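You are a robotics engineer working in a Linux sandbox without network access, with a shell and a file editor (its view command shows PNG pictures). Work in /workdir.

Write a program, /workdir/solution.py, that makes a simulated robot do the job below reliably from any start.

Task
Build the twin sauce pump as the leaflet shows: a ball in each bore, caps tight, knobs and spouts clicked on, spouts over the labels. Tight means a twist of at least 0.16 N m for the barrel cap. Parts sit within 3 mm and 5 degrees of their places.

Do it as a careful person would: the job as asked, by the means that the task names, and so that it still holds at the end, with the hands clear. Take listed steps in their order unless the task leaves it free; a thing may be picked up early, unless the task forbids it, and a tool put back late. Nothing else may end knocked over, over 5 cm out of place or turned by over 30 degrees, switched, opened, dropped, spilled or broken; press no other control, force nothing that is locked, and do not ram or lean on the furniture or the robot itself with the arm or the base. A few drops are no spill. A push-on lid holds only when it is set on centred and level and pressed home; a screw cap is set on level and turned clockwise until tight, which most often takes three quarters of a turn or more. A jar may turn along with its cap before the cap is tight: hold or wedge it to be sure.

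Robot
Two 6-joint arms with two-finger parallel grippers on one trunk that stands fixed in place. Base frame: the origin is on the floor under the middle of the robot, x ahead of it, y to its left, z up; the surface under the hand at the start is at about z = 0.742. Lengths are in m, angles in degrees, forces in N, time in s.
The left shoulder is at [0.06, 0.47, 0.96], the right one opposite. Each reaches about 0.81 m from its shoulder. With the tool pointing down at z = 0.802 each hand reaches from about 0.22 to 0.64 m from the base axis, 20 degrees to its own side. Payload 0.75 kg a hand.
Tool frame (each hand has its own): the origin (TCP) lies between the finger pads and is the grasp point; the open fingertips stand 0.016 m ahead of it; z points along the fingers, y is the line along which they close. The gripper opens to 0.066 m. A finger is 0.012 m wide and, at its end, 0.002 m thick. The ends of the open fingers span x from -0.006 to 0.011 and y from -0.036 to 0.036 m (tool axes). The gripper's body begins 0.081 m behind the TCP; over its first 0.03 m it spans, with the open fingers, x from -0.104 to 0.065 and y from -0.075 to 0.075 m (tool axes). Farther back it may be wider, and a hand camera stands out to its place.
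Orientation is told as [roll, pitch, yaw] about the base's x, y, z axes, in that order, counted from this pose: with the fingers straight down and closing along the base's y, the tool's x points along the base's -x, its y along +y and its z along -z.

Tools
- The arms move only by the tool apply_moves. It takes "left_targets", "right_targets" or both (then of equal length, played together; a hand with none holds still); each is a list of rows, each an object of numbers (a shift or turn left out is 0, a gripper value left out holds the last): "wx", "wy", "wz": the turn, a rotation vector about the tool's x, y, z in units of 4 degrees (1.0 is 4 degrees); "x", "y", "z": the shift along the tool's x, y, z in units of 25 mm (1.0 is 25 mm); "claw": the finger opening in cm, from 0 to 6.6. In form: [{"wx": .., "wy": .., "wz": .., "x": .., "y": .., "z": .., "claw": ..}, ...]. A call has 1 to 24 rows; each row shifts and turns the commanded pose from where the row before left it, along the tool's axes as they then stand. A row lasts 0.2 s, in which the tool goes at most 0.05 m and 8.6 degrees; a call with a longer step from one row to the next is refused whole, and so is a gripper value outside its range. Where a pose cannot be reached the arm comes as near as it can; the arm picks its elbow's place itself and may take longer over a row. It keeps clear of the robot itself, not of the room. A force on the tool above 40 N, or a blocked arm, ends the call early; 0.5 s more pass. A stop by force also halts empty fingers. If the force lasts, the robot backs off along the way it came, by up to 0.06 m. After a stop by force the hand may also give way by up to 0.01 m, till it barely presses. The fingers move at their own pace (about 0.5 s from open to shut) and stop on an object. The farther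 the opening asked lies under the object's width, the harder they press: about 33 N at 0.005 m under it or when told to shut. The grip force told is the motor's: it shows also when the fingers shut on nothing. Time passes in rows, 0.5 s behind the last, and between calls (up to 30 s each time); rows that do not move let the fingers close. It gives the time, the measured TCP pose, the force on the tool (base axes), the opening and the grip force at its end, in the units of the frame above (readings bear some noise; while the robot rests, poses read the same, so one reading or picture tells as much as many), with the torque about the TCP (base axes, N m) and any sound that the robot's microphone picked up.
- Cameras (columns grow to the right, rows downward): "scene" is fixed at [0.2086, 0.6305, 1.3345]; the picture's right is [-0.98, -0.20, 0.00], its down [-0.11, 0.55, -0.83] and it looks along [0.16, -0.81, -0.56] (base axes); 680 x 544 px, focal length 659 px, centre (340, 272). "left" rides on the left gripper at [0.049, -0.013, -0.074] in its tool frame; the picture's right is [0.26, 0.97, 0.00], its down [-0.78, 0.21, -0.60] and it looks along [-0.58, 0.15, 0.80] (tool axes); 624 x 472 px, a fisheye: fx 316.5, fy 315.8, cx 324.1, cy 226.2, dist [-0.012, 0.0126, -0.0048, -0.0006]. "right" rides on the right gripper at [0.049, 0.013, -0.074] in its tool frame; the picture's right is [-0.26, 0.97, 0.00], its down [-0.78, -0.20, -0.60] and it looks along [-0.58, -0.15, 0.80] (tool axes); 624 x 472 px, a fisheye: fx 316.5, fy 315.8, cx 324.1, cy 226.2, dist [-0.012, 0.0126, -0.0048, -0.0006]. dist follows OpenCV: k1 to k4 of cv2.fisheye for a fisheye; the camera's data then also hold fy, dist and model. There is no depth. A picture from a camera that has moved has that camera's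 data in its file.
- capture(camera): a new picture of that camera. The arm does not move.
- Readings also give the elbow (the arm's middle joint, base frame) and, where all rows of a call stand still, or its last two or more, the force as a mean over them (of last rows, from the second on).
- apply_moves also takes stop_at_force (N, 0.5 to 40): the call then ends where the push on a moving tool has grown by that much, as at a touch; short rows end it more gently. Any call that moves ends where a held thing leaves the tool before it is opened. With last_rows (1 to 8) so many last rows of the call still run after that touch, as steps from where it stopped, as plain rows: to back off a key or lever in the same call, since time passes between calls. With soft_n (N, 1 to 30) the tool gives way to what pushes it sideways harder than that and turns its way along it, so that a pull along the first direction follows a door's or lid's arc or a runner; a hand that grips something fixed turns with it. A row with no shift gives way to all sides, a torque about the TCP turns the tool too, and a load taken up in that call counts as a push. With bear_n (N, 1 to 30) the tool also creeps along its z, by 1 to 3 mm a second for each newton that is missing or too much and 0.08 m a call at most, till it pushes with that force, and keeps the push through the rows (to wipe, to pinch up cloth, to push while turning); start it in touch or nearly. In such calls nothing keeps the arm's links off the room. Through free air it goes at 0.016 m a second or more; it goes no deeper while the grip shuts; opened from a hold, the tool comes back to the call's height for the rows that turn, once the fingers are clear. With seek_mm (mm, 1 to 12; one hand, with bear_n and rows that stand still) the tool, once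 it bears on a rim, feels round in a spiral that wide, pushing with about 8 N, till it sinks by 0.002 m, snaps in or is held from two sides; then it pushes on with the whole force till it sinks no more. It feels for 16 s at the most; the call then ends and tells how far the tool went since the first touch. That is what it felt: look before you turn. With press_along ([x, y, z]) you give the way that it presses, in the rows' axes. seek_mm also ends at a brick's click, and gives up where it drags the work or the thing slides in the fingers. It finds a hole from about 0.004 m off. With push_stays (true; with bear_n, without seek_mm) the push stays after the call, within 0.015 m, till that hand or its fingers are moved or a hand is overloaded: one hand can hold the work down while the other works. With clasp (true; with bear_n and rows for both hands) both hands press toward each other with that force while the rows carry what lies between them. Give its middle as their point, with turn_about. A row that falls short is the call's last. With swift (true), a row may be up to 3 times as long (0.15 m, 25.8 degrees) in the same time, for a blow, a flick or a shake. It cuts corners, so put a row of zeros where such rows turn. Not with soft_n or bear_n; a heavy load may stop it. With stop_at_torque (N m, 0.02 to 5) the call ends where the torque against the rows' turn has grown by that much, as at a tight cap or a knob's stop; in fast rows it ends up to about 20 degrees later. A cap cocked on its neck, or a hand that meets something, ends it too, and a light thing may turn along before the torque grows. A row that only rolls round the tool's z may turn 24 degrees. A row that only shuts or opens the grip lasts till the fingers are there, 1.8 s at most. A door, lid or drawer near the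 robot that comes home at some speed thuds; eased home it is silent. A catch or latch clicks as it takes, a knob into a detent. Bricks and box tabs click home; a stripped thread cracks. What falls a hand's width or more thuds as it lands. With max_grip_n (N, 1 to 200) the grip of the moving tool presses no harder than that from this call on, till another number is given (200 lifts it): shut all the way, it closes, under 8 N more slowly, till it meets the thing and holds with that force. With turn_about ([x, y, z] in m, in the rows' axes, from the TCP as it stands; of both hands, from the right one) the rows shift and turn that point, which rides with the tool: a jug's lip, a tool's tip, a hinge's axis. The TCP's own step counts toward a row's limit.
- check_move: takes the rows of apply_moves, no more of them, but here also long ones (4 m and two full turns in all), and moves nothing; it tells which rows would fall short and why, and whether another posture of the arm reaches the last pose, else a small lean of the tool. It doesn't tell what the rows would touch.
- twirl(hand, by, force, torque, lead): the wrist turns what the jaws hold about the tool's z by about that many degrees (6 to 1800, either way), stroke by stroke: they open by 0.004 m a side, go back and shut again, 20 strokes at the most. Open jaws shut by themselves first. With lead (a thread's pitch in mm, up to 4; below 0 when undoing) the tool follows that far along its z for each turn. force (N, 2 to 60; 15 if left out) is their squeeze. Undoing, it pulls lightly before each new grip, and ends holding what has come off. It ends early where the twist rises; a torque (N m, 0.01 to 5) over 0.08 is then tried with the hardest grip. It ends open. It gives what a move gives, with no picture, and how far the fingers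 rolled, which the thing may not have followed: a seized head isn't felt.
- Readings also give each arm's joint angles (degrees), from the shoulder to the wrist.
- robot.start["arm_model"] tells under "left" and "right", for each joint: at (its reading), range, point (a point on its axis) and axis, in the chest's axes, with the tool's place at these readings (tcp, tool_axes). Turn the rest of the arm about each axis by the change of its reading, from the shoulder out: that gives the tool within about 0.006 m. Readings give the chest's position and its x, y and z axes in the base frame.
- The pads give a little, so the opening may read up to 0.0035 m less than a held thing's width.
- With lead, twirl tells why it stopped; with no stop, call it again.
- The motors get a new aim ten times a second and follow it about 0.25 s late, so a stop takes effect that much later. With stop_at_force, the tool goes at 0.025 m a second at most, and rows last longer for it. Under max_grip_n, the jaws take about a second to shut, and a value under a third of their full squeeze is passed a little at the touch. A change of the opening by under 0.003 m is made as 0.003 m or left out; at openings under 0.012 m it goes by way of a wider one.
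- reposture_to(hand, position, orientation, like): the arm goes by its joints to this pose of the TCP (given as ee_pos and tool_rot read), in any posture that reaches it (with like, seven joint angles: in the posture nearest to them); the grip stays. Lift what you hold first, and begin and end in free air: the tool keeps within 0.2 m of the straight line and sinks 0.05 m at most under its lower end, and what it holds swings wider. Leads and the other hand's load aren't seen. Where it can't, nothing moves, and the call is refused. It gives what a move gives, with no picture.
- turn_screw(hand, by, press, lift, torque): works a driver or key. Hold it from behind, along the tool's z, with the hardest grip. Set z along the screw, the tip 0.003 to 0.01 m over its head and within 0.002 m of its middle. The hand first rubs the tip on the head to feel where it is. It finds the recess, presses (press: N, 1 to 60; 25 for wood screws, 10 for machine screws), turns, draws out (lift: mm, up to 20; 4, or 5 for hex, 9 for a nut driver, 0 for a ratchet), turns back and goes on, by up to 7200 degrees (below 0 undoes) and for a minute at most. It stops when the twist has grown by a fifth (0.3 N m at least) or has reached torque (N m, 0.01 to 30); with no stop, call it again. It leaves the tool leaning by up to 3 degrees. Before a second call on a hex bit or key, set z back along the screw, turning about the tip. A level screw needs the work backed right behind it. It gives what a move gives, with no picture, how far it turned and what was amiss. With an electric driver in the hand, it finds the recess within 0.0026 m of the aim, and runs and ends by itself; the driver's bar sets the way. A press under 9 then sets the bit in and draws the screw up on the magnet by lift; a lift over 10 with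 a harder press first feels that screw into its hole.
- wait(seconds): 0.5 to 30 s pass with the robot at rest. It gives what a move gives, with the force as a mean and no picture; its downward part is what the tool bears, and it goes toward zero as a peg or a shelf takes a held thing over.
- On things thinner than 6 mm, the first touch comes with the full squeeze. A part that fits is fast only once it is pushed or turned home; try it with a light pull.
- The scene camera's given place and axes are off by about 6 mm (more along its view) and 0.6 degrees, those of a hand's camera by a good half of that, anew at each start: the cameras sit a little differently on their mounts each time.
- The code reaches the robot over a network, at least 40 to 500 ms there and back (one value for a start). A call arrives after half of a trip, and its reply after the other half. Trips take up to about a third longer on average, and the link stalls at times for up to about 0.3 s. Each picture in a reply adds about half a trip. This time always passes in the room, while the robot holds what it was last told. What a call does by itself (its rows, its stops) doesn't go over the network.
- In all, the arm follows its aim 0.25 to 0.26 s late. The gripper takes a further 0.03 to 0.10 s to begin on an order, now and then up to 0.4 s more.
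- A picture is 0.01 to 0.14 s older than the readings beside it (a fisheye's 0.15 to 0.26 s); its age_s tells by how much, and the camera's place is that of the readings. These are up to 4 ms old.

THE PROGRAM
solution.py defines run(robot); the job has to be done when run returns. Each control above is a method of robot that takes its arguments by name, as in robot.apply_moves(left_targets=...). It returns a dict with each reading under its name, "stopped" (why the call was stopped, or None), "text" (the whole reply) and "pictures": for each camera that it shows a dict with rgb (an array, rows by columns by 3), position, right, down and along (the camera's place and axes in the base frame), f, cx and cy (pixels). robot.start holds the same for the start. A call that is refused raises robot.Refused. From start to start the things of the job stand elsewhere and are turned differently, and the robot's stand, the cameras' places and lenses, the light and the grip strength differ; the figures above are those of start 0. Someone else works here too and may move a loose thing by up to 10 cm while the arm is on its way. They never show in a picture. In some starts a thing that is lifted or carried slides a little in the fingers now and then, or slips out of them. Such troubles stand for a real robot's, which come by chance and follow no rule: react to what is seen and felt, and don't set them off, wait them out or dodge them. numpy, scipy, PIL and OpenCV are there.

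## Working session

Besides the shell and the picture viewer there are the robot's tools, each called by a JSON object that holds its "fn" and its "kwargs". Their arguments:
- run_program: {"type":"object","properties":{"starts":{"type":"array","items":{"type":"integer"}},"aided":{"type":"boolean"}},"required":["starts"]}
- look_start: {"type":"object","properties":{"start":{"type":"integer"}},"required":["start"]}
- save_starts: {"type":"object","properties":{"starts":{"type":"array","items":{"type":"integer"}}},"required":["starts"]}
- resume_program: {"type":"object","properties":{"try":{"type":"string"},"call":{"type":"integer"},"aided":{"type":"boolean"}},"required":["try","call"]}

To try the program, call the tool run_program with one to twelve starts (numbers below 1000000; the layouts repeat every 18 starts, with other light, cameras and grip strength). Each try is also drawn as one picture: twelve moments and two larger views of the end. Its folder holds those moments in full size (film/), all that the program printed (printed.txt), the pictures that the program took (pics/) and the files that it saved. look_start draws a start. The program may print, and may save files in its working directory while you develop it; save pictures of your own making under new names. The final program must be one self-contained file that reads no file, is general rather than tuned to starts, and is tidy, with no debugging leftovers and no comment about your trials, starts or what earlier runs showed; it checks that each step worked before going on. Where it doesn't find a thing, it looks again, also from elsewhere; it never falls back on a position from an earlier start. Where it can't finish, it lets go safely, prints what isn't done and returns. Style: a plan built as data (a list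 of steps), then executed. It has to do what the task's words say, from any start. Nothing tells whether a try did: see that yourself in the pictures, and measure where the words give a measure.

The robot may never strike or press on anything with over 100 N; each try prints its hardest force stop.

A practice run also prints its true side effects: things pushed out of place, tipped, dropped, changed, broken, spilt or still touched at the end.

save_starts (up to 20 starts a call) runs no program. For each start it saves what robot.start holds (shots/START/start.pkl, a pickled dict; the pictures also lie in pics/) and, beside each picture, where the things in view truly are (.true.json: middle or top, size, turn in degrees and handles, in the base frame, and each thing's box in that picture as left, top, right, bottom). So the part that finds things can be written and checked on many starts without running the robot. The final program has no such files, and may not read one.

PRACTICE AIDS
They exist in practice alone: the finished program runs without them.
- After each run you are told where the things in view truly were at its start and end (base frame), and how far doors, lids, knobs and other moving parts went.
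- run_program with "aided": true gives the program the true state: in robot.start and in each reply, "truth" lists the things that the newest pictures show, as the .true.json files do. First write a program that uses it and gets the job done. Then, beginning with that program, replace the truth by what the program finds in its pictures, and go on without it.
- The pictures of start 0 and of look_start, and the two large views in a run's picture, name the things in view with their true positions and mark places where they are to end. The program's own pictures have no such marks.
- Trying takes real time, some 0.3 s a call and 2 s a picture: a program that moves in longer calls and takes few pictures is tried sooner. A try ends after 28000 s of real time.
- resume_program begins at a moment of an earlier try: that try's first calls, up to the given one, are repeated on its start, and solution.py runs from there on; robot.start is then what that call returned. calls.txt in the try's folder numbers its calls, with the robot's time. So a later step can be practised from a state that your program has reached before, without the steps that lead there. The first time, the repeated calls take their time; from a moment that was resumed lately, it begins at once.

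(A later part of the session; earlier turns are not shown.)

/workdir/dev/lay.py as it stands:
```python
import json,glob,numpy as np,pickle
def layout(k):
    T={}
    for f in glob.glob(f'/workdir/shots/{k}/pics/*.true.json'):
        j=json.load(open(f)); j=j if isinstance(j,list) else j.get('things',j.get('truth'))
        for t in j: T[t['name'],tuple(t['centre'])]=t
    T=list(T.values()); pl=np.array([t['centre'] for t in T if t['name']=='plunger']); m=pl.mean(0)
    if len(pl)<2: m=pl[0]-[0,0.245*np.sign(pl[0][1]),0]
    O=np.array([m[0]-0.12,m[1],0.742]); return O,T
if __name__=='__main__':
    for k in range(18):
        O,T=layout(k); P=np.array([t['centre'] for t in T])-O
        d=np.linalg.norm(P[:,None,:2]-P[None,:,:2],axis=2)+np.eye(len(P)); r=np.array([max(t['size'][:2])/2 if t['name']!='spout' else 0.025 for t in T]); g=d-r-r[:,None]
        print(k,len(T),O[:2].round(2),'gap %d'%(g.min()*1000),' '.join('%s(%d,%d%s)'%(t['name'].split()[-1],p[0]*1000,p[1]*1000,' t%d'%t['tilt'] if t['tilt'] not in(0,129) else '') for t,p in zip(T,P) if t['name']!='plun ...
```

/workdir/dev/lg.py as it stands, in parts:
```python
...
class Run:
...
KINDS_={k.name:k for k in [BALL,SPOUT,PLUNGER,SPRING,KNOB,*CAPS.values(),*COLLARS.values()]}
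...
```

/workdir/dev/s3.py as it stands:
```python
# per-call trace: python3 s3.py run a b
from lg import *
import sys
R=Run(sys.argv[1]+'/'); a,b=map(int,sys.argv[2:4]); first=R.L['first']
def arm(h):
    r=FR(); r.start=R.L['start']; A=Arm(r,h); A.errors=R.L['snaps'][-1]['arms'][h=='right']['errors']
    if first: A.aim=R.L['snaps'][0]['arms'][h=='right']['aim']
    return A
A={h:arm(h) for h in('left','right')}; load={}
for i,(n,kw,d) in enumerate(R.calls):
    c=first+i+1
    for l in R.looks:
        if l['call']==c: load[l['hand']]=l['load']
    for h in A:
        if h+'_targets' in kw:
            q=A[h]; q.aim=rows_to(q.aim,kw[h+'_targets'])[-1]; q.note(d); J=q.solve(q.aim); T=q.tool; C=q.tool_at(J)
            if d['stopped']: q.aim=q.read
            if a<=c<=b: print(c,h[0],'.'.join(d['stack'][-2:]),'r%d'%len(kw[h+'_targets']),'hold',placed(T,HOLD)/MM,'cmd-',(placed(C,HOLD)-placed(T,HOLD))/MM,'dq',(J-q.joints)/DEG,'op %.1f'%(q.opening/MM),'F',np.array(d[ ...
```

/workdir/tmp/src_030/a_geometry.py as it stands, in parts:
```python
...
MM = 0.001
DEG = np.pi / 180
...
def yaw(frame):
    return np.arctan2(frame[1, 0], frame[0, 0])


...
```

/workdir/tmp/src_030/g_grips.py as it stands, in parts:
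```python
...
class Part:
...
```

View /workdir/tmp/a.png

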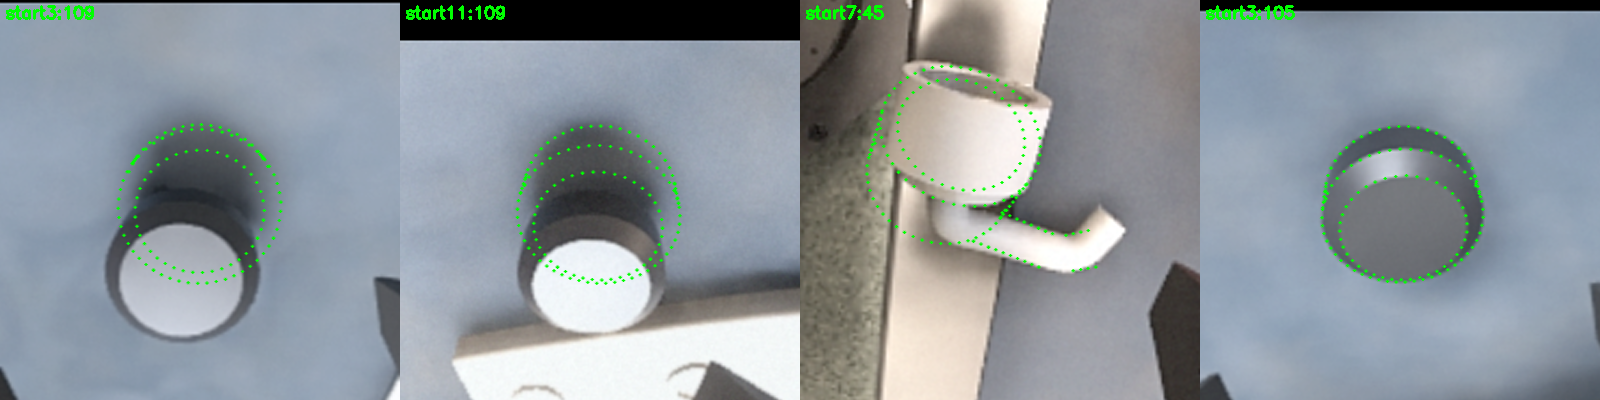

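```bash
cd /workdir/dev && cat > s6.py <<'E'
# survey errors from snapshots
from lg import *
import sys
for n in sys.argv[1:]:
    R=Run(n+'/'); k=int(n.split('start')[1])%18; O,T=lay.layout(k); d=R.L['snaps'][0]; out=[]
    for p in d['parts']:
        q=Part(KINDS_[p['kind']],p['pose']); nm=p['kind'].split()[-1]
        t=min([t for t in T if t['name'].split()[-1]==nm],key=lambda t:np.linalg.norm(np.array(t['centre'])-O-q.middle)); e=np.hypot(*(q.middle-np.array(t['centre'])+O)[:2])/MM
        if e>3: out.append('%s %.0f'%(nm,e))
    print(n,len(d['parts']),out)
E
python3 s6.py 030_start{0,2,3,5,6,7,10,11,17}
cat > s7.py <<'E'
# pump tracking and strokes
from lg import *
import sys
for n in sys.argv[1:]:
    R=Run(n+'/'); k=int(n.split('start')[1])%18; O,T=lay.layout(k); o=[]
    for l in R.looks:
        if l['stack'][0] not in(10,11) or l['tag']not in('tighten','check'): continue
        F=[f for f in R.L['fits'] if f['shot']==l['shot'] and f['name']=='pump']
        t=[t for t in l['truth'] if 'body' in t['name']]; c=[t for t in l['truth'] if 'cap' in t['name'] and t['centre'][2]>0.8 and (t['centre'][1]-O[1])*(21-2*l['stack'][0])>0]
        f=F[-1]; o.append('%d%s n%d m%.2f (%.0f,%.0f,%.0f)'%(l['shot'],l['hand'][0],f['count'],f['match'],*f['pose'][:2,3]/MM,yaw(f['pose'])/DEG)+(' T(%.0f,%.0f,%.0f)'%(*(np.array(t[0]['centre'])-O)[:2]/MM,t[0]['yaw']+90) if t else '')+(' z%.0f a%.0f'%((c[0]['centre'][2]-.742)/MM,c[0]['yaw']) if c else ''))
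    print(n,' | '.join(o[:16]))
E
python3 s7.py 030_start{5,17,11,2}
```

```text
030_start0 16 ['ball 4']
030_start2 16 ['spout 4', 'ball 3']
030_start3 16 ['ball 3']
030_start5 16 []
030_start6 16 ['ball 3']
030_start7 16 []
030_start10 16 ['ball 4']
030_start11 16 ['knob 3', 'knob 5']
030_start17 16 ['ball 3']
030_start5 76l n166 m0.85 (-2,2,1) z89 a167 | 77l n111 m0.82 (-2,2,1) z89 a167 | 78l n138 m0.91 (-1,2,1) z88 a46 | 79l n128 m0.94 (-1,2,1) z87 a-74 | 80l n133 m0.92 (-1,2,1) z86 a164 | 81l n130 m0.89 (-1,2,1) z85 a43 | 82l n123 m0.91 (-1,2,1) z84 a-77 | 83l n128 m0.89 (-1,2,1) z83 a176 | 84l n169 m0.86 (0,2,1) z83 a166 | 88l n3 m1.00 (0,2,1) z89 a29 | 89r n119 m0.89 (-0,3,0) z89 a29 | 90r n133 m0.90 (0,2,0) z88 a-29 | 91r n141 m0.89 (-0,1,-1) z88 a-88 | 92r n134 m0.90 (-0,0,-1) z87 a-148 | 93r n132 m0.88 (0,0,-1) z87 a153 | 94r n132 m0.84 (0,-0,-1) z86 a92
030_start17 72l n162 m0.83 (-0,0,-0) z89 a-176 | 73l n120 m0.80 (0,0,-0) z89 a-176 | 74l n143 m0.89 (-0,0,0) z88 a64 | 75l n142 m0.89 (0,0,0) z87 a-58 | 76l n141 m0.88 (0,1,0) z86 a-178 | 77l n141 m0.87 (0,0,0) z85 a63 | 78l n140 m0.89 (0,0,0) z84 a-58 | 79l n136 m0.87 (0,-0,-0) z83 a-176 | 80l n104 m0.29 (2,-2,-1) z83 a-173 | 81l n103 m0.33 (1,1,1) z83 a-176 | 82l n98 m0.32 (-1,3,-1) z83 a-172
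030_start11 71l n214 m0.88 (-0,-0,0) z89 a120 | 72l n105 m0.90 (-0,0,0) z89 a120 | 73l n137 m0.94 (-0,1,0) z88 a0 | 74l n135 m0.95 (-0,0,0) z87 a-118 | 75l n133 m0.91 (-0,0,0) z86 a121 | 76l n134 m0.90 (-0,0,1) z85 a1 | 77l n134 m0.96 (-0,1,1) z84 a-119 | 78l n133 m0.93 (-0,1,1) z83 a122 | 79l n115 m0.89 (-4,1,-2) z83 a118 | 83r n171 m0.91 (-4,1,-2) z89 a57 | 84r n237 m0.84 (-4,1,-2) z89 a57 | 85r n205 m0.90 (-5,1,-2) z88 a-45 | 86r n206 m0.90 (-5,1,-2) z87 a-150 | 87r n211 m0.88 (-5,1,-2) z86 a105 | 88r n204 m0.87 (-5,1,-2) z85 a18 | 89r n208 m0.86 (-5,0,-2) z85 a-77
030_start2 88l n203 m0.81 (-0,-0,0) z89 a53 | 89l n147 m0.89 (0,0,0) z89 a53 | 90l n133 m0.87 (-0,0,-0) z86 a114 | 91l n132 m0.92 (-0,1,-0) z84 a177 | 92l n137 m0.90 (-0,0,0) z83 a61 | 93l n130 m0.82 (-0,1,0) z83 a53 | 97l n200 m0.88 (-0,1,0) z89 a-27 | 98l n173 m0.94 (-0,1,0) z89 a-27 | 99l n192 m0.88 (-1,1,0) z88 a-132 | 100l n201 m0.90 (-1,1,0) z87 a121 | 101l n194 m0.90 (-1,1,0) z86 a16 | 102l n197 m0.90 (-1,1,0) z85 a-89 | 103l n190 m0.89 (-1,2,0) z84 a166 | 104l n185 m0.89 (-1,2,0) z83 a63 | 105l n187 m0.90 (-1,2,0) z83 a-10 | 106l n191 m0.88 (-1,2,0) z83 a-27
```

```bash
cd /workdir/dev && python3 s2.py 030_start6 15 | cut -c1-260
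```

```text
106 c896 r 15 take collar m0.88/0.71 n113 at [   3.1 -189.3    0.1] tilt 2.4 d(0.4,2.4) err [-0.  -0.5 -0. ] true tilt 0
107 c908 r 15 hover collar m0.69/0.71/0.25/0.73/0.24/0.69/0.40/0.27/0.71/0.19/0.70/0.63 n106 at [ 31.  -50.  176.7] tilt 1.4 d(5.4,1.5) err [ 0.1  0.2 -0.4] true tilt 1 | pump m0.83 n78 [-0.3  1.3  0. ] y0.4
108 c920 r 15 slide_on collar m0.67/0.66/0.27/0.67/0.22/0.67/0.65/0.29/0.67/0.23/0.66/0.69 n86 at [ 25.3 -48.9 126.8] tilt 0.9 d(2.4,17.2) err [ 0.4  0.1 -0.3] true tilt 1 | pump m0.92 n158 [ 0.2  1.3 -0. ] y0.4
109 c924 r 15 check pump m0.88 n88 [-0.1  1.5  0. ] y0.5 | collar m0.76 n98 at [ 24.9 -48.7 127.3] tilt 0.8 d(0.7,0.8) err [0.  0.3 0.2] true tilt 0
```

```bash
cd /workdir/dev && python3 s2.py 030_start6 16 17 | cut -c1-200 | sed 's/\(m[0-9.]*\)[/0-9.]*/\1/'; python3 - <<'E'
from lg import *
R=Run('030_start6/'); O,_=lay.layout(6)
for l in R.looks:
    if l['stack'][0]>=15: print(l['shot'],l['call'],l['tag'],[((np.array(t['centre'])-O)/MM).round().tolist() for t in l['truth'] if 'collar' in t['name']])
print([(i+1,d['heard'],d['stack']) for i,(n,k,d) in enumerate(R.calls) if d.get('heard') and d['stack'][0]>=15])
E
python3 s3.py 030_start17 603 614 | cut -c1-190
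```

```text
110 c928 l 16 take 
111 c932 l 16 peer 
112 c934 l 16 peer 
113 c936 l 16 peer 
114 c938 l 16 peer 
115 c942 l 16 take 
116 c947 l 16 peer 
117 c949 l 16 peer 
118 c952 r 16 peer 
119 c957 l 16 take knob m0.86 n129 at [ 84.7 -32.3  -0.4] tilt 0.7 d(1.1,0.7) err [ 0.7 -0.9  0.1] true tilt 0
120 c974 l 16 hover knob m0.77 n115 at [ 18.5  48.9 176.6] tilt 1.4 d(1.8,0.2) err [-0.5  0.3 -0.9] true tilt 1 | pump m0.89 n106 [-0.2  0.6 -0. 
121 c984 l 16 slide_on knob m0.77 n115 at [ 25.1  50.6 143.6] tilt 0.3 d(0.4,0.3) err [-0.1 -0.2 -0.9] true tilt 0 | pump m0.86 n150 [-0.1  0.9 -
122 c991 l 16 check pump m0.85 n87 [-0.2  1.1 -0. ] y0.3 | knob m0.79 n129 at [ 25.   51.1 142.3] tilt 0.5 d(0.8,0.5) err [-0.1  0.4 -0.2] true tilt 0
123 c996 r 17 take knob m0.90 n129 at [ -76.9 -298.8   -0.8] tilt 0.3 d(1.0,0.3) err [ 0.1 -0.6 -0.3] true tilt 0
124 c1010 r 17 hover knob m0.71 n114 at [ 24.3 -49.9 172.4] tilt 0.9 d(0.4,0.5) err [ 0.1  0.1 -1.1] true tilt 1 | pump m0.83 n90 [-0.2  1.2 -0. 
125 c1021 r 17 slide_on knob m0.76 n116 at [ 25.8 -48.1 143.4] tilt 0.1 d(1.7,8.0) err [ 0.6  0.7 -1.1] true tilt 0 | pump m0.89 n118 [-0.1  1.5 
126 c1028 r 17 check pump m0.81 n73 [ 0.   1.2 -0. ] y0.6 | knob m0.79 n128 at [ 26.  -48.  142.4] tilt 0.9 d(1.5,0.9) err [ 0.8  0.2 -0.1] true tilt 0
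106 896 take [[24.0, 51.0, 133.0], [3.0, -189.0, 6.0]]
107 908 hover [[24.0, 51.0, 133.0], [31.0, -50.0, 183.0]]
108 920 slide_on [[24.0, 51.0, 133.0], [25.0, -49.0, 133.0]]
109 924 check [[24.0, 51.0, 133.0], [25.0, -49.0, 133.0]]
110 928 take [[24.0, 51.0, 133.0], [25.0, -49.0, 133.0]]
111 932 peer [[24.0, 51.0, 133.0], [25.0, -49.0, 133.0]]
112 934 peer [[24.0, 51.0, 133.0], [25.0, -49.0, 133.0]]
113 936 peer [[24.0, 51.0, 133.0], [25.0, -49.0, 133.0]]
114 938 peer [[24.0, 51.0, 133.0], [25.0, -49.0, 133.0]]
115 942 take [[24.0, 51.0, 133.0], [25.0, -49.0, 133.0]]
116 947 peer [[24.0, 51.0, 133.0], [25.0, -49.0, 133.0]]
117 949 peer [[24.0, 51.0, 133.0], [25.0, -49.0, 133.0]]
118 952 peer [[24.0, 51.0, 133.0], [25.0, -49.0, 133.0]]
119 957 take [[24.0, 51.0, 133.0], [25.0, -49.0, 133.0]]
120 974 hover [[24.0, 51.0, 133.0], [178.0, -86.0, 6.0]]
121 984 slide_on [[24.0, 51.0, 133.0], [178.0, -86.0, 6.0]]
122 991 check [[24.0, 52.0, 133.0], [178.0, -86.0, 6.0]]
123 996 take [[24.0, 52.0, 133.0], [178.0, -86.0, 6.0]]
124 1010 hover [[24.0, 52.0, 133.0], [178.0, -86.0, 6.0]]
125 1021 slide_on [[24.0, 52.0, 133.0], [178.0, -86.0, 6.0]]
126 1028 check [[24.0, 52.0, 133.0], [178.0, -86.0, 6.0]]
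[(987, 'snap', (16, 'click_on', 'press', 'bear')), (1023, 'snap', (17, 'click_on', 'press', 'bear'))]
603 l screw_on.tighten r20 hold [22.3 46.8 98.6] cmd- [0.6 0.2 0.4] dq [-0.1  0.2 -0.4  0.6  0.4 -0.3] op 61.6 F [-10  13   0]   
605 l grasp.jaws r4 hold [23.2 47.9 98.8] cmd- [-0.3 -0.9  0.2] dq [-0.1  0.2 -0.3  0.2  0.2 -0.3] op 57.6 F [-10  12   1]   
606 l grasp.approach r2 hold [23.2 47.8 98.8] cmd- [-0.3 -0.8  0.2] dq [-0.1  0.1 -0.3  0.2  0.2 -0.3] op 57.6 F [-9 11  1]   
607 l approach.lower r2 hold [22.7 48.  96.3] cmd- [-1.3  0.7 -3. ] dq [-0.1  0.3 -0.   0.2  0.3 -0.1] op 57.6 F [-2  6  1]   
608 l grasp.lower r3 hold [21.7 48.6 87.5] cmd- [-0.7  1.1 -3.3] dq [-0.1  0.3  0.1  0.3  0.1 -0.2] op 57.6 F [ 1 -1  4]   
609 l grasp.lower r2 hold [20.9 49.1 81.6] cmd- [ 0.3  1.1 -2.6] dq [-0.1  0.5 -0.3  0.5  0.4 -0.2] op 57.6 F [-2  2  3]   
610 l shut.jaws r4 hold [21.5 49.1 81.7] cmd- [-0.3  1.1 -2.7] dq [-0.   0.2  0.1  0.3  0.  -0. ] op 44.3 F [-10  13   3]   
611 l stroke.bear r5 hold [21.  49.5 81.2] cmd- [-14.3   2.8 -24.7] dq [-0.6  1.8  1.  -1.1  0.6 -0.6] op 44.3 F [ 3 -3 18]   
612 l tighten.stroke r5 hold [17.2 50.2 79.7] cmd- [-6.9  0.4 -9. ] dq [-0.4  0.5  0.6 -0.4  0.1  1.3] op 43.9 F [ 8 -9  9]   
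613 l tighten.stroke r4 hold [ 9.1 53.3 72.3] cmd- [ 1.7 -2.  -2.6] dq [-0.   0.3 -0.   0.1 -0.9  0.2] op 31.9 F [-3  2 12]   
614 l tighten.stroke r5 hold [11.3 54.1 65.3] cmd- [ 0.1 -2.2 -2.4] dq [ 0.4 -0.   0.6 -2.  -1.5  7.8] op 0.0 F [ 0 -1 -2]  stopped in row 4 (left hand): the held thing left the tool;  
```

```bash
cd /workdir && ls && wc -l src/*.py && cat build.py
```

```text
build.py
dev
pics
runs
shots
solution.py
src
start0
tmp
   95 src/a_geometry.py
  111 src/b_shapes.py
   92 src/c_models.py
  226 src/d_vision.py
   91 src/d_z_search.py
  271 src/e_arm.py
   84 src/f_room.py
  220 src/g_grips.py
  241 src/h_station.py
  453 src/i_builder.py
   61 src/j_plan.py
 1945 total
import sys,glob,pickle,base64,zlib
parts=[open(f).read() for f in sorted(glob.glob('/workdir/src/*.py'))]
open('/workdir/dev/sol.py','w').write(''.join(parts))
extra=[]
for a in sys.argv[1:]:
    if '@' in a:
        run,label=a.split('@'); L=pickle.load(open(glob.glob(f'/workdir/runs/{run}*/log.pkl')[0],'rb'))
        d=[s for s in L['snaps'] if str(s['label'])==label][-1]; print('resume',glob.glob(f'/workdir/runs/{run}*')[0].split('/')[-1],'call',d['call'])
        extra.append('SNAP=%r\n'%base64.b64encode(zlib.compress(pickle.dumps(d))).decode())
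    else: extra.append(open('/workdir/dev/'+a).read())
open('/workdir/solution.py','w').write(''.join(parts+extra))
```

```bash
cd /workdir && cat src/a_geometry.py src/b_shapes.py src/c_models.py
```

```text
"""Builds the twin sauce pump with two soft arms and their hand cameras.

All work is planned in the station frame: its origin lies on the mat under the middle of the pump's
plate, x points from the labels to the barrels and y to the ketchup side. Each arm is calibrated
against the pump by its own camera. Lengths are in m, angles in radians unless they are named.
"""
from dataclasses import dataclass, replace
from functools import cached_property

import cv2
import numpy as np
from scipy.optimize import least_squares
from scipy.spatial.transform import Rotation

MM = 0.001
DEG = np.pi / 180
X, Y, Z = np.eye(3)


class Trouble(Exception):
    """A step did not go as planned."""


# ---------------------------------------------------------------------------------------------
# Poses (4 x 4 matrices)
# ---------------------------------------------------------------------------------------------

def unit(v):
    return v / (np.linalg.norm(v, axis=-1, keepdims=True) + 1e-12)


def turn(vector):
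    """The rotation matrix of a rotation vector."""
    return cv2.Rodrigues(np.asarray(vector, float))[0]


def pose(place=(0, 0, 0), axes=np.eye(3)):
    frame = np.eye(4)
    frame[:3, :3], frame[:3, 3] = axes, place
    return frame


def spun(vector):
    return pose(axes=turn(vector))


def inverse(frame):
    return pose(-frame[:3, :3].T @ frame[:3, 3], frame[:3, :3].T)


def placed(frame, points):
    return np.asarray(points, float) @ frame[:3, :3].T + frame[:3, 3]


def nudge(step):
    """The pose of a shift and a rotation vector."""
    return pose(step[:3], turn(step[3:]))


def between(start, end):
    """The step for which start @ nudge(step) is end."""
    change = inverse(start) @ end
    return np.r_[change[:3, 3], Rotation.from_matrix(change[:3, :3]).as_rotvec()]


def raised(frame, height):
    return pose(height * Z) @ frame


def angle(a, b):
    return np.arccos(np.clip(unit(a) @ unit(b), -1, 1))


def yaw(frame):
    return np.arctan2(frame[1, 0], frame[0, 0])


def wrapped(angles):
    return (angles + np.pi) % (2 * np.pi) - np.pi


def aligning(a, b):
    """The smallest rotation that takes direction a to direction b."""
    return turn(unit(np.cross(a, b)) * angle(a, b))


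def levelled(frame, point=np.zeros(3)):
    """The pose turned upright about one of its points."""
    return pose(placed(frame, point), aligning(frame[:3, 2], Z) @ frame[:3, :3]) @ pose(-point)


def pointing(place, heading, lean=0.0, roll=0.0):
    """A tool pose: fingers down, leaning toward the heading, rolled about their own length."""
    return pose(place, turn(heading * Z) @ turn((np.pi - lean) * Y) @ turn(roll * Z))


# ---------------------------------------------------------------------------------------------
# Shapes
# ---------------------------------------------------------------------------------------------

def along(a, b, spacing):
    count = max(2, int(np.linalg.norm(b - a) / spacing))
    shares = (np.arange(count) + 0.5) / count
    return a + shares[:, None] * (b - a), np.tile(unit(b - a), (count, 1))


def around(centre, axis, radius, spacing):
    u = unit(np.cross(axis, X if abs(axis[0]) < 0.9 else Y))
    v = np.cross(axis, u)
    angles = np.linspace(0, 2 * np.pi, max(12, int(2 * np.pi * radius / spacing)), endpoint=False)
    cos, sin = np.cos(angles)[:, None], np.sin(angles)[:, None]
    return centre + radius * (cos * u + sin * v), cos * v - sin * u


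class Shape:
    """The edges and solids of a thing in its own frame, given in mm.

    rings: level circles (x, y, z, radius); lines: pairs of ends; tubes: solid cylinders (end, end,
    radius); cores: cylinders that hide what is behind them but show no edge. Of a ragged thing
    only the silhouette counts.
    """

    def __init__(self, rings=(), lines=(), tubes=(), cores=(), spacing=2.0, ragged=False):
        self.spacing, self.ragged = spacing * MM, ragged
        self.edges = [around(np.array(ring[:3]) * MM, Z, ring[3] * MM, self.spacing) for ring in rings]
        self.edges += [along(np.array(a) * MM, np.array(b) * MM, self.spacing) for a, b in lines]
        self.tubes = [(np.array(a) * MM, np.array(b) * MM, r * MM) for a, b, r in tubes]
        self.solids = self.tubes + [(np.array(a) * MM, np.array(b) * MM, r * MM) for a, b, r in cores]
        self.skin = np.vstack([around(centre, unit(b - a), radius, 8 * MM)[0] for a, b, radius in self.solids
                               for centre in np.linspace(a, b, int(np.linalg.norm(b - a) / 0.015) + 2)])
        self.middle = (self.skin.min(0) + self.skin.max(0)) / 2
        self.span = np.linalg.norm(self.skin - self.middle, axis=1).max()

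    def outline(self, eye):
        """Points on the edges seen from the eye, and the edges' directions there."""
        edges = list(self.edges)
        for a, b, radius in self.tubes:
            axis = unit(b - a)
            offset = eye - a - axis * ((eye - a) @ axis)
            cos = radius / np.linalg.norm(offset)
            if cos < 0.95:
                for side in (-1, 1):
                    out = cos * unit(offset) + side * np.sqrt(1 - cos ** 2) * np.cross(axis, unit(offset))
                    edges.append(along(a + radius * out, b + radius * out, self.spacing))
        points, tangents = (np.vstack(column) for column in zip(*edges))
        seen = ~self.hides(2 * points - eye if self.ragged else points, eye, -0.5 * MM)
        return points[seen], tangents[seen]

    def patches(self, eye):
        """Points that are seen on the thing, and points that are seen just beside it."""
        sight = unit(self.middle - eye)
        u = unit(np.cross(sight, [0.6, 0.8, 0]))
        ticks = np.linspace(-1, 1, 19) * (self.span + 5 * MM)
        points = self.middle + (ticks[:, None, None] * u + ticks[:, None] * np.cross(sight, u)).reshape(-1, 3)
        behind = eye + 2 * (points - eye)
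        on, fringe, near = (self.hides(behind, eye, margin * MM) for margin in (-0.5, 1, 5))
        return points[on], points[near & ~fringe]

    def posts(self, frame):
        """Upright cylinders (x, y, radius, top) that cover the thing."""
        posts = []
        for a, b, radius in self.solids:
            a, b = placed(frame, [a, b])
            slant = np.hypot(*(b - a)[:2])
            rise = radius * slant / np.linalg.norm(b - a)
            centres = np.linspace(a, b, int(slant / radius) + 2) if slant > 2 * MM else [max(a, b, key=lambda c: c[2])]
            posts += [(*centre[:2], radius, centre[2] + rise) for centre in centres]
        return posts

    def gap(self, points):
        """About how near these points come to the thing."""
        gaps = []
        for a, b, radius in self.solids:
            offsets, axis = points - (a + b) / 2, unit(b - a)
            heights = offsets @ axis
            sideways = np.linalg.norm(offsets - heights[:, None] * axis, axis=1) - radius
            gaps.append(np.maximum(sideways, np.abs(heights) - np.linalg.norm(b - a) / 2).min())
        return min(gaps)

    def hides(self, points, eye, margin):
        """Which of the points lie behind a solid that is grown by the margin."""
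        hidden = np.zeros(len(points), bool)
        sight = eye - points
        for a, b, radius in self.solids:
            axis, length = unit(b - a), np.linalg.norm(b - a)
            height, climb = (points - a) @ axis, sight @ axis + 1e-12
            start, run = points - a - height[:, None] * axis, sight - climb[:, None] * axis
            square, mixed = (run ** 2).sum(1) + 1e-12, (start * run).sum(1)
            root = mixed ** 2 - square * ((start ** 2).sum(1) - (radius + margin) ** 2)
            half = np.sqrt(np.maximum(root, 0))
            low, high = (-margin - height) / climb, (length + margin - height) / climb
            enter = np.maximum(np.maximum((-mixed - half) / square, np.minimum(low, high)), 0)
            leave = np.minimum(np.minimum((-mixed + half) / square, np.maximum(low, high)), 1)
            hidden |= (root > 0) & (leave > enter)
        return hidden


def post(bottom, top, radius, x=0, y=0):
    return (x, y, bottom), (x, y, top), radius


def rectangle(x0, x1, y0, y1, z):
    corners = [(x0, y0, z), (x1, y0, z), (x1, y1, z), (x0, y1, z)]
    return list(zip(corners, corners[1:] + corners[:1]))


TABLE_HEIGHT = 0.742
PLATE_TOP = 5.0
BARREL_X, OUTLET_X, SIDE_Y = 25.0, -21.1, 50.0
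BARREL_TOP, OUTLET_TOP = 85.4, 49.2
LABEL = (-54.8, -40.0, 15.9, 84.1, 5.7)
LEAFLET_FOOT, LEAFLET_LEAN, LEAFLET_WIDTH, LEAFLET_TOP = 0.187, 30 * DEG, 0.42, 0.262


def pump_shape():
    rings, tubes, cores = [], [], []
    lines = rectangle(-54.6, 54.6, -89.4, 89.4, PLATE_TOP)
    for side in (-1, 1):
        y = side * SIDE_Y
        lines += rectangle(*LABEL[:2], side * LABEL[2], side * LABEL[3], LABEL[4])
        rings += [(BARREL_X, y, z, r) for z, r in ((PLATE_TOP, 17.8), (BARREL_TOP, 17.3), (BARREL_TOP - 1.7, 12.8))]
        rings += [(OUTLET_X, y, z, r) for z, r in ((PLATE_TOP, 15.4), (OUTLET_TOP - 0.5, 12), (OUTLET_TOP - 0.9, 8.3))]
        tubes += [post(PLATE_TOP, BARREL_TOP - 1.5, 17.8, BARREL_X, y), post(PLATE_TOP, 34, 15.4, OUTLET_X, y),
                  post(37, OUTLET_TOP - 1, 12, OUTLET_X, y)]
        cores.append(post(33, 38, 12, OUTLET_X, y))
    return Shape(rings, lines, tubes, cores=cores, spacing=3.5)


PUMP = pump_shape()


@dataclass(frozen=True, eq=False)
class Kind:
    """A kind of part. Its frame has the origin under its middle and z up, as it is built in."""
    name: str
    look: str           # what tells it from the table: red, yellow, light, dark or shiny
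    shape: Shape
    width: float        # between the jaws
    height: float
    grip: float         # where the pads hold it, above its foot
    squeeze: float      # N
    ups: tuple          # the directions in its frame that may point up where it lies

    def grounded(self, frame):
        """The pose raised or lowered so that the part touches the mat."""
        return raised(frame, -min(frame[2, 3], placed(frame, self.shape.skin)[:, 2].min()))

    @cached_property
    def rests(self):
        """The poses in which it may lie, with its middle over the origin."""
        poses = []
        for up in self.ups:
            rest = self.grounded(pose(axes=aligning(np.array(up, float), Z)) @ pose(-self.shape.middle))
            alike = self is not SPOUT and not any(up[:2])
            poses += [spun(heading * Z) @ rest for heading in ([0] if alike else np.arange(0, 360, 15) * DEG)]
        return poses


def kind(name, look, shape, width, height, grip, squeeze, lying=()):
    return Kind(name, look, shape, width * MM, height * MM, grip * MM, squeeze, ((0, 0, 1), *lying))


CAP_SHAPE = Shape([(0, 0, 17, 21.8), (0, 0, 0, 22.9), (0, 0, 17, 5.5)], tubes=[post(0, 14, 22.9)], cores=[post(14, 17, 21.8)])
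COLLAR_SHAPE = Shape([(0, 0, 11.5, 12.3), (0, 0, 0.3, 12.3), (0, 0, 12, 5.2)], tubes=[post(0, 11.8, 12.3)], spacing=1.5)
KNOB_SHAPE = Shape([(0, 0, 25, 12.95), (0, 0, 20.9, 16.85), (0, 0, 9.5, 16.85)], tubes=[post(9.5, 20.9, 16.85)],
                   cores=[post(20.9, 25, 12.95), post(0, 9.5, 9)])
SPOUT_SHAPE = Shape([(0, 0, 0, 16), (0, 0, 0, 12.7), (0, 0, 19.1, 16)],
                    tubes=[post(0, 19.1, 16), ((-3, 0, 33.5), (-33, 0, 37.3), 4.5), ((-36.9, 0, 35.1), (-41.3, 0, 27), 4.5)],
                    cores=[post(19.1, 23, 11), post(23, 33, 4.5), ((-33, 0, 37.3), (-36.9, 0, 35.1), 4.5)])
SPRING_SHAPE = Shape([(0, 0, 0.5, 8.8), (0, 0, 35.3, 8.8)], tubes=[post(0.5, 35.3, 8.8)], spacing=1.5, ragged=True)
PLUNGER_SHAPE = Shape([(0, 0, z, r) for z, r in ((8, 12.4), (11.2, 12.4), (18, 12.4), (18, 4.4), (111.8, 4.35), (120.8, 3), (122, 2))],
                      tubes=[post(2, 18, 12.4), post(18, 111.8, 4.35), post(113, 120.8, 3)], cores=[post(0, 2, 11)])

# Of a ball, only the side that mirrors the room stands out; the rest mirrors the mat.
BALL = kind("ball", "shiny", Shape([(0, 0, 10.3, 5.8)], cores=[post(6.8, 13.8, 5.8)]), 14, 14, 7.5, 15)
SPOUT = kind("spout", "light", SPOUT_SHAPE, 32, 43, 13, 200, [(-0.1, 0.77, -0.63), (-0.1, -0.77, -0.63)])
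PLUNGER = kind("plunger", "light", PLUNGER_SHAPE, 8.7, 122, 78, 200)
CAPS = {colour: kind(f"{colour} cap", colour, CAP_SHAPE, 46, 17, 8, 200) for colour in ("red", "yellow")}
SPRING = kind("spring", "shiny", SPRING_SHAPE, 18, 36, 22, 12)
COLLARS = {colour: kind(f"{colour} collar", colour, COLLAR_SHAPE, 24.6, 12, 6.5, 20) for colour in ("red", "yellow")}
KNOB = kind("knob", "dark", KNOB_SHAPE, 33.7, 25, 14, 200)

# The finger on the tool's +y side with the jaws shut: edges that its camera sees sharply, and the
# corners of its tip, shank and root.
FINGER_EDGES = [((5.5, -0.05, 15.65), (-0.5, -0.05, 15.6)), ((-2.3, 0.16, 13.5), (-24.1, 6.24, -46.9)),
                ((0.05, 2.39, -7.2), (-15.8, 6.81, -51.1)), ((8.6, 2.44, 14.1), (15.8, 18.83, -22.3))]
FINGER_TIP = [(-1.6, 0, 15.6), (8.3, 0, 15.6), (-1.6, 1.8, 15.6), (8.3, 1.8, 15.6)]
FINGER_SHANK = [(-17.8, 4.5, -29.5), (19, 4.5, -29.5), (-17.8, 18, -29.5), (17.2, 22.1, -29.5)]
FINGER_ROOT = [(-27, 7, -55), (29, 7, -55), (-27, 27, -55), (29, 28, -55), (25, 27, -40), (25, 5.5, -40),
               (-25, 7, -81), (24, 7, -81), (-25, 28, -81), (24, 28, -81)]
PAD = np.array([3.3, 0, 15.6]) * MM
HOLD = PAD - 3.5 * MM * Z
WIDEST = 66 * MM


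def finger(points, opening, side):
    return (np.array(points) * MM + opening / 2 * Y) * [1, side, 1]
```

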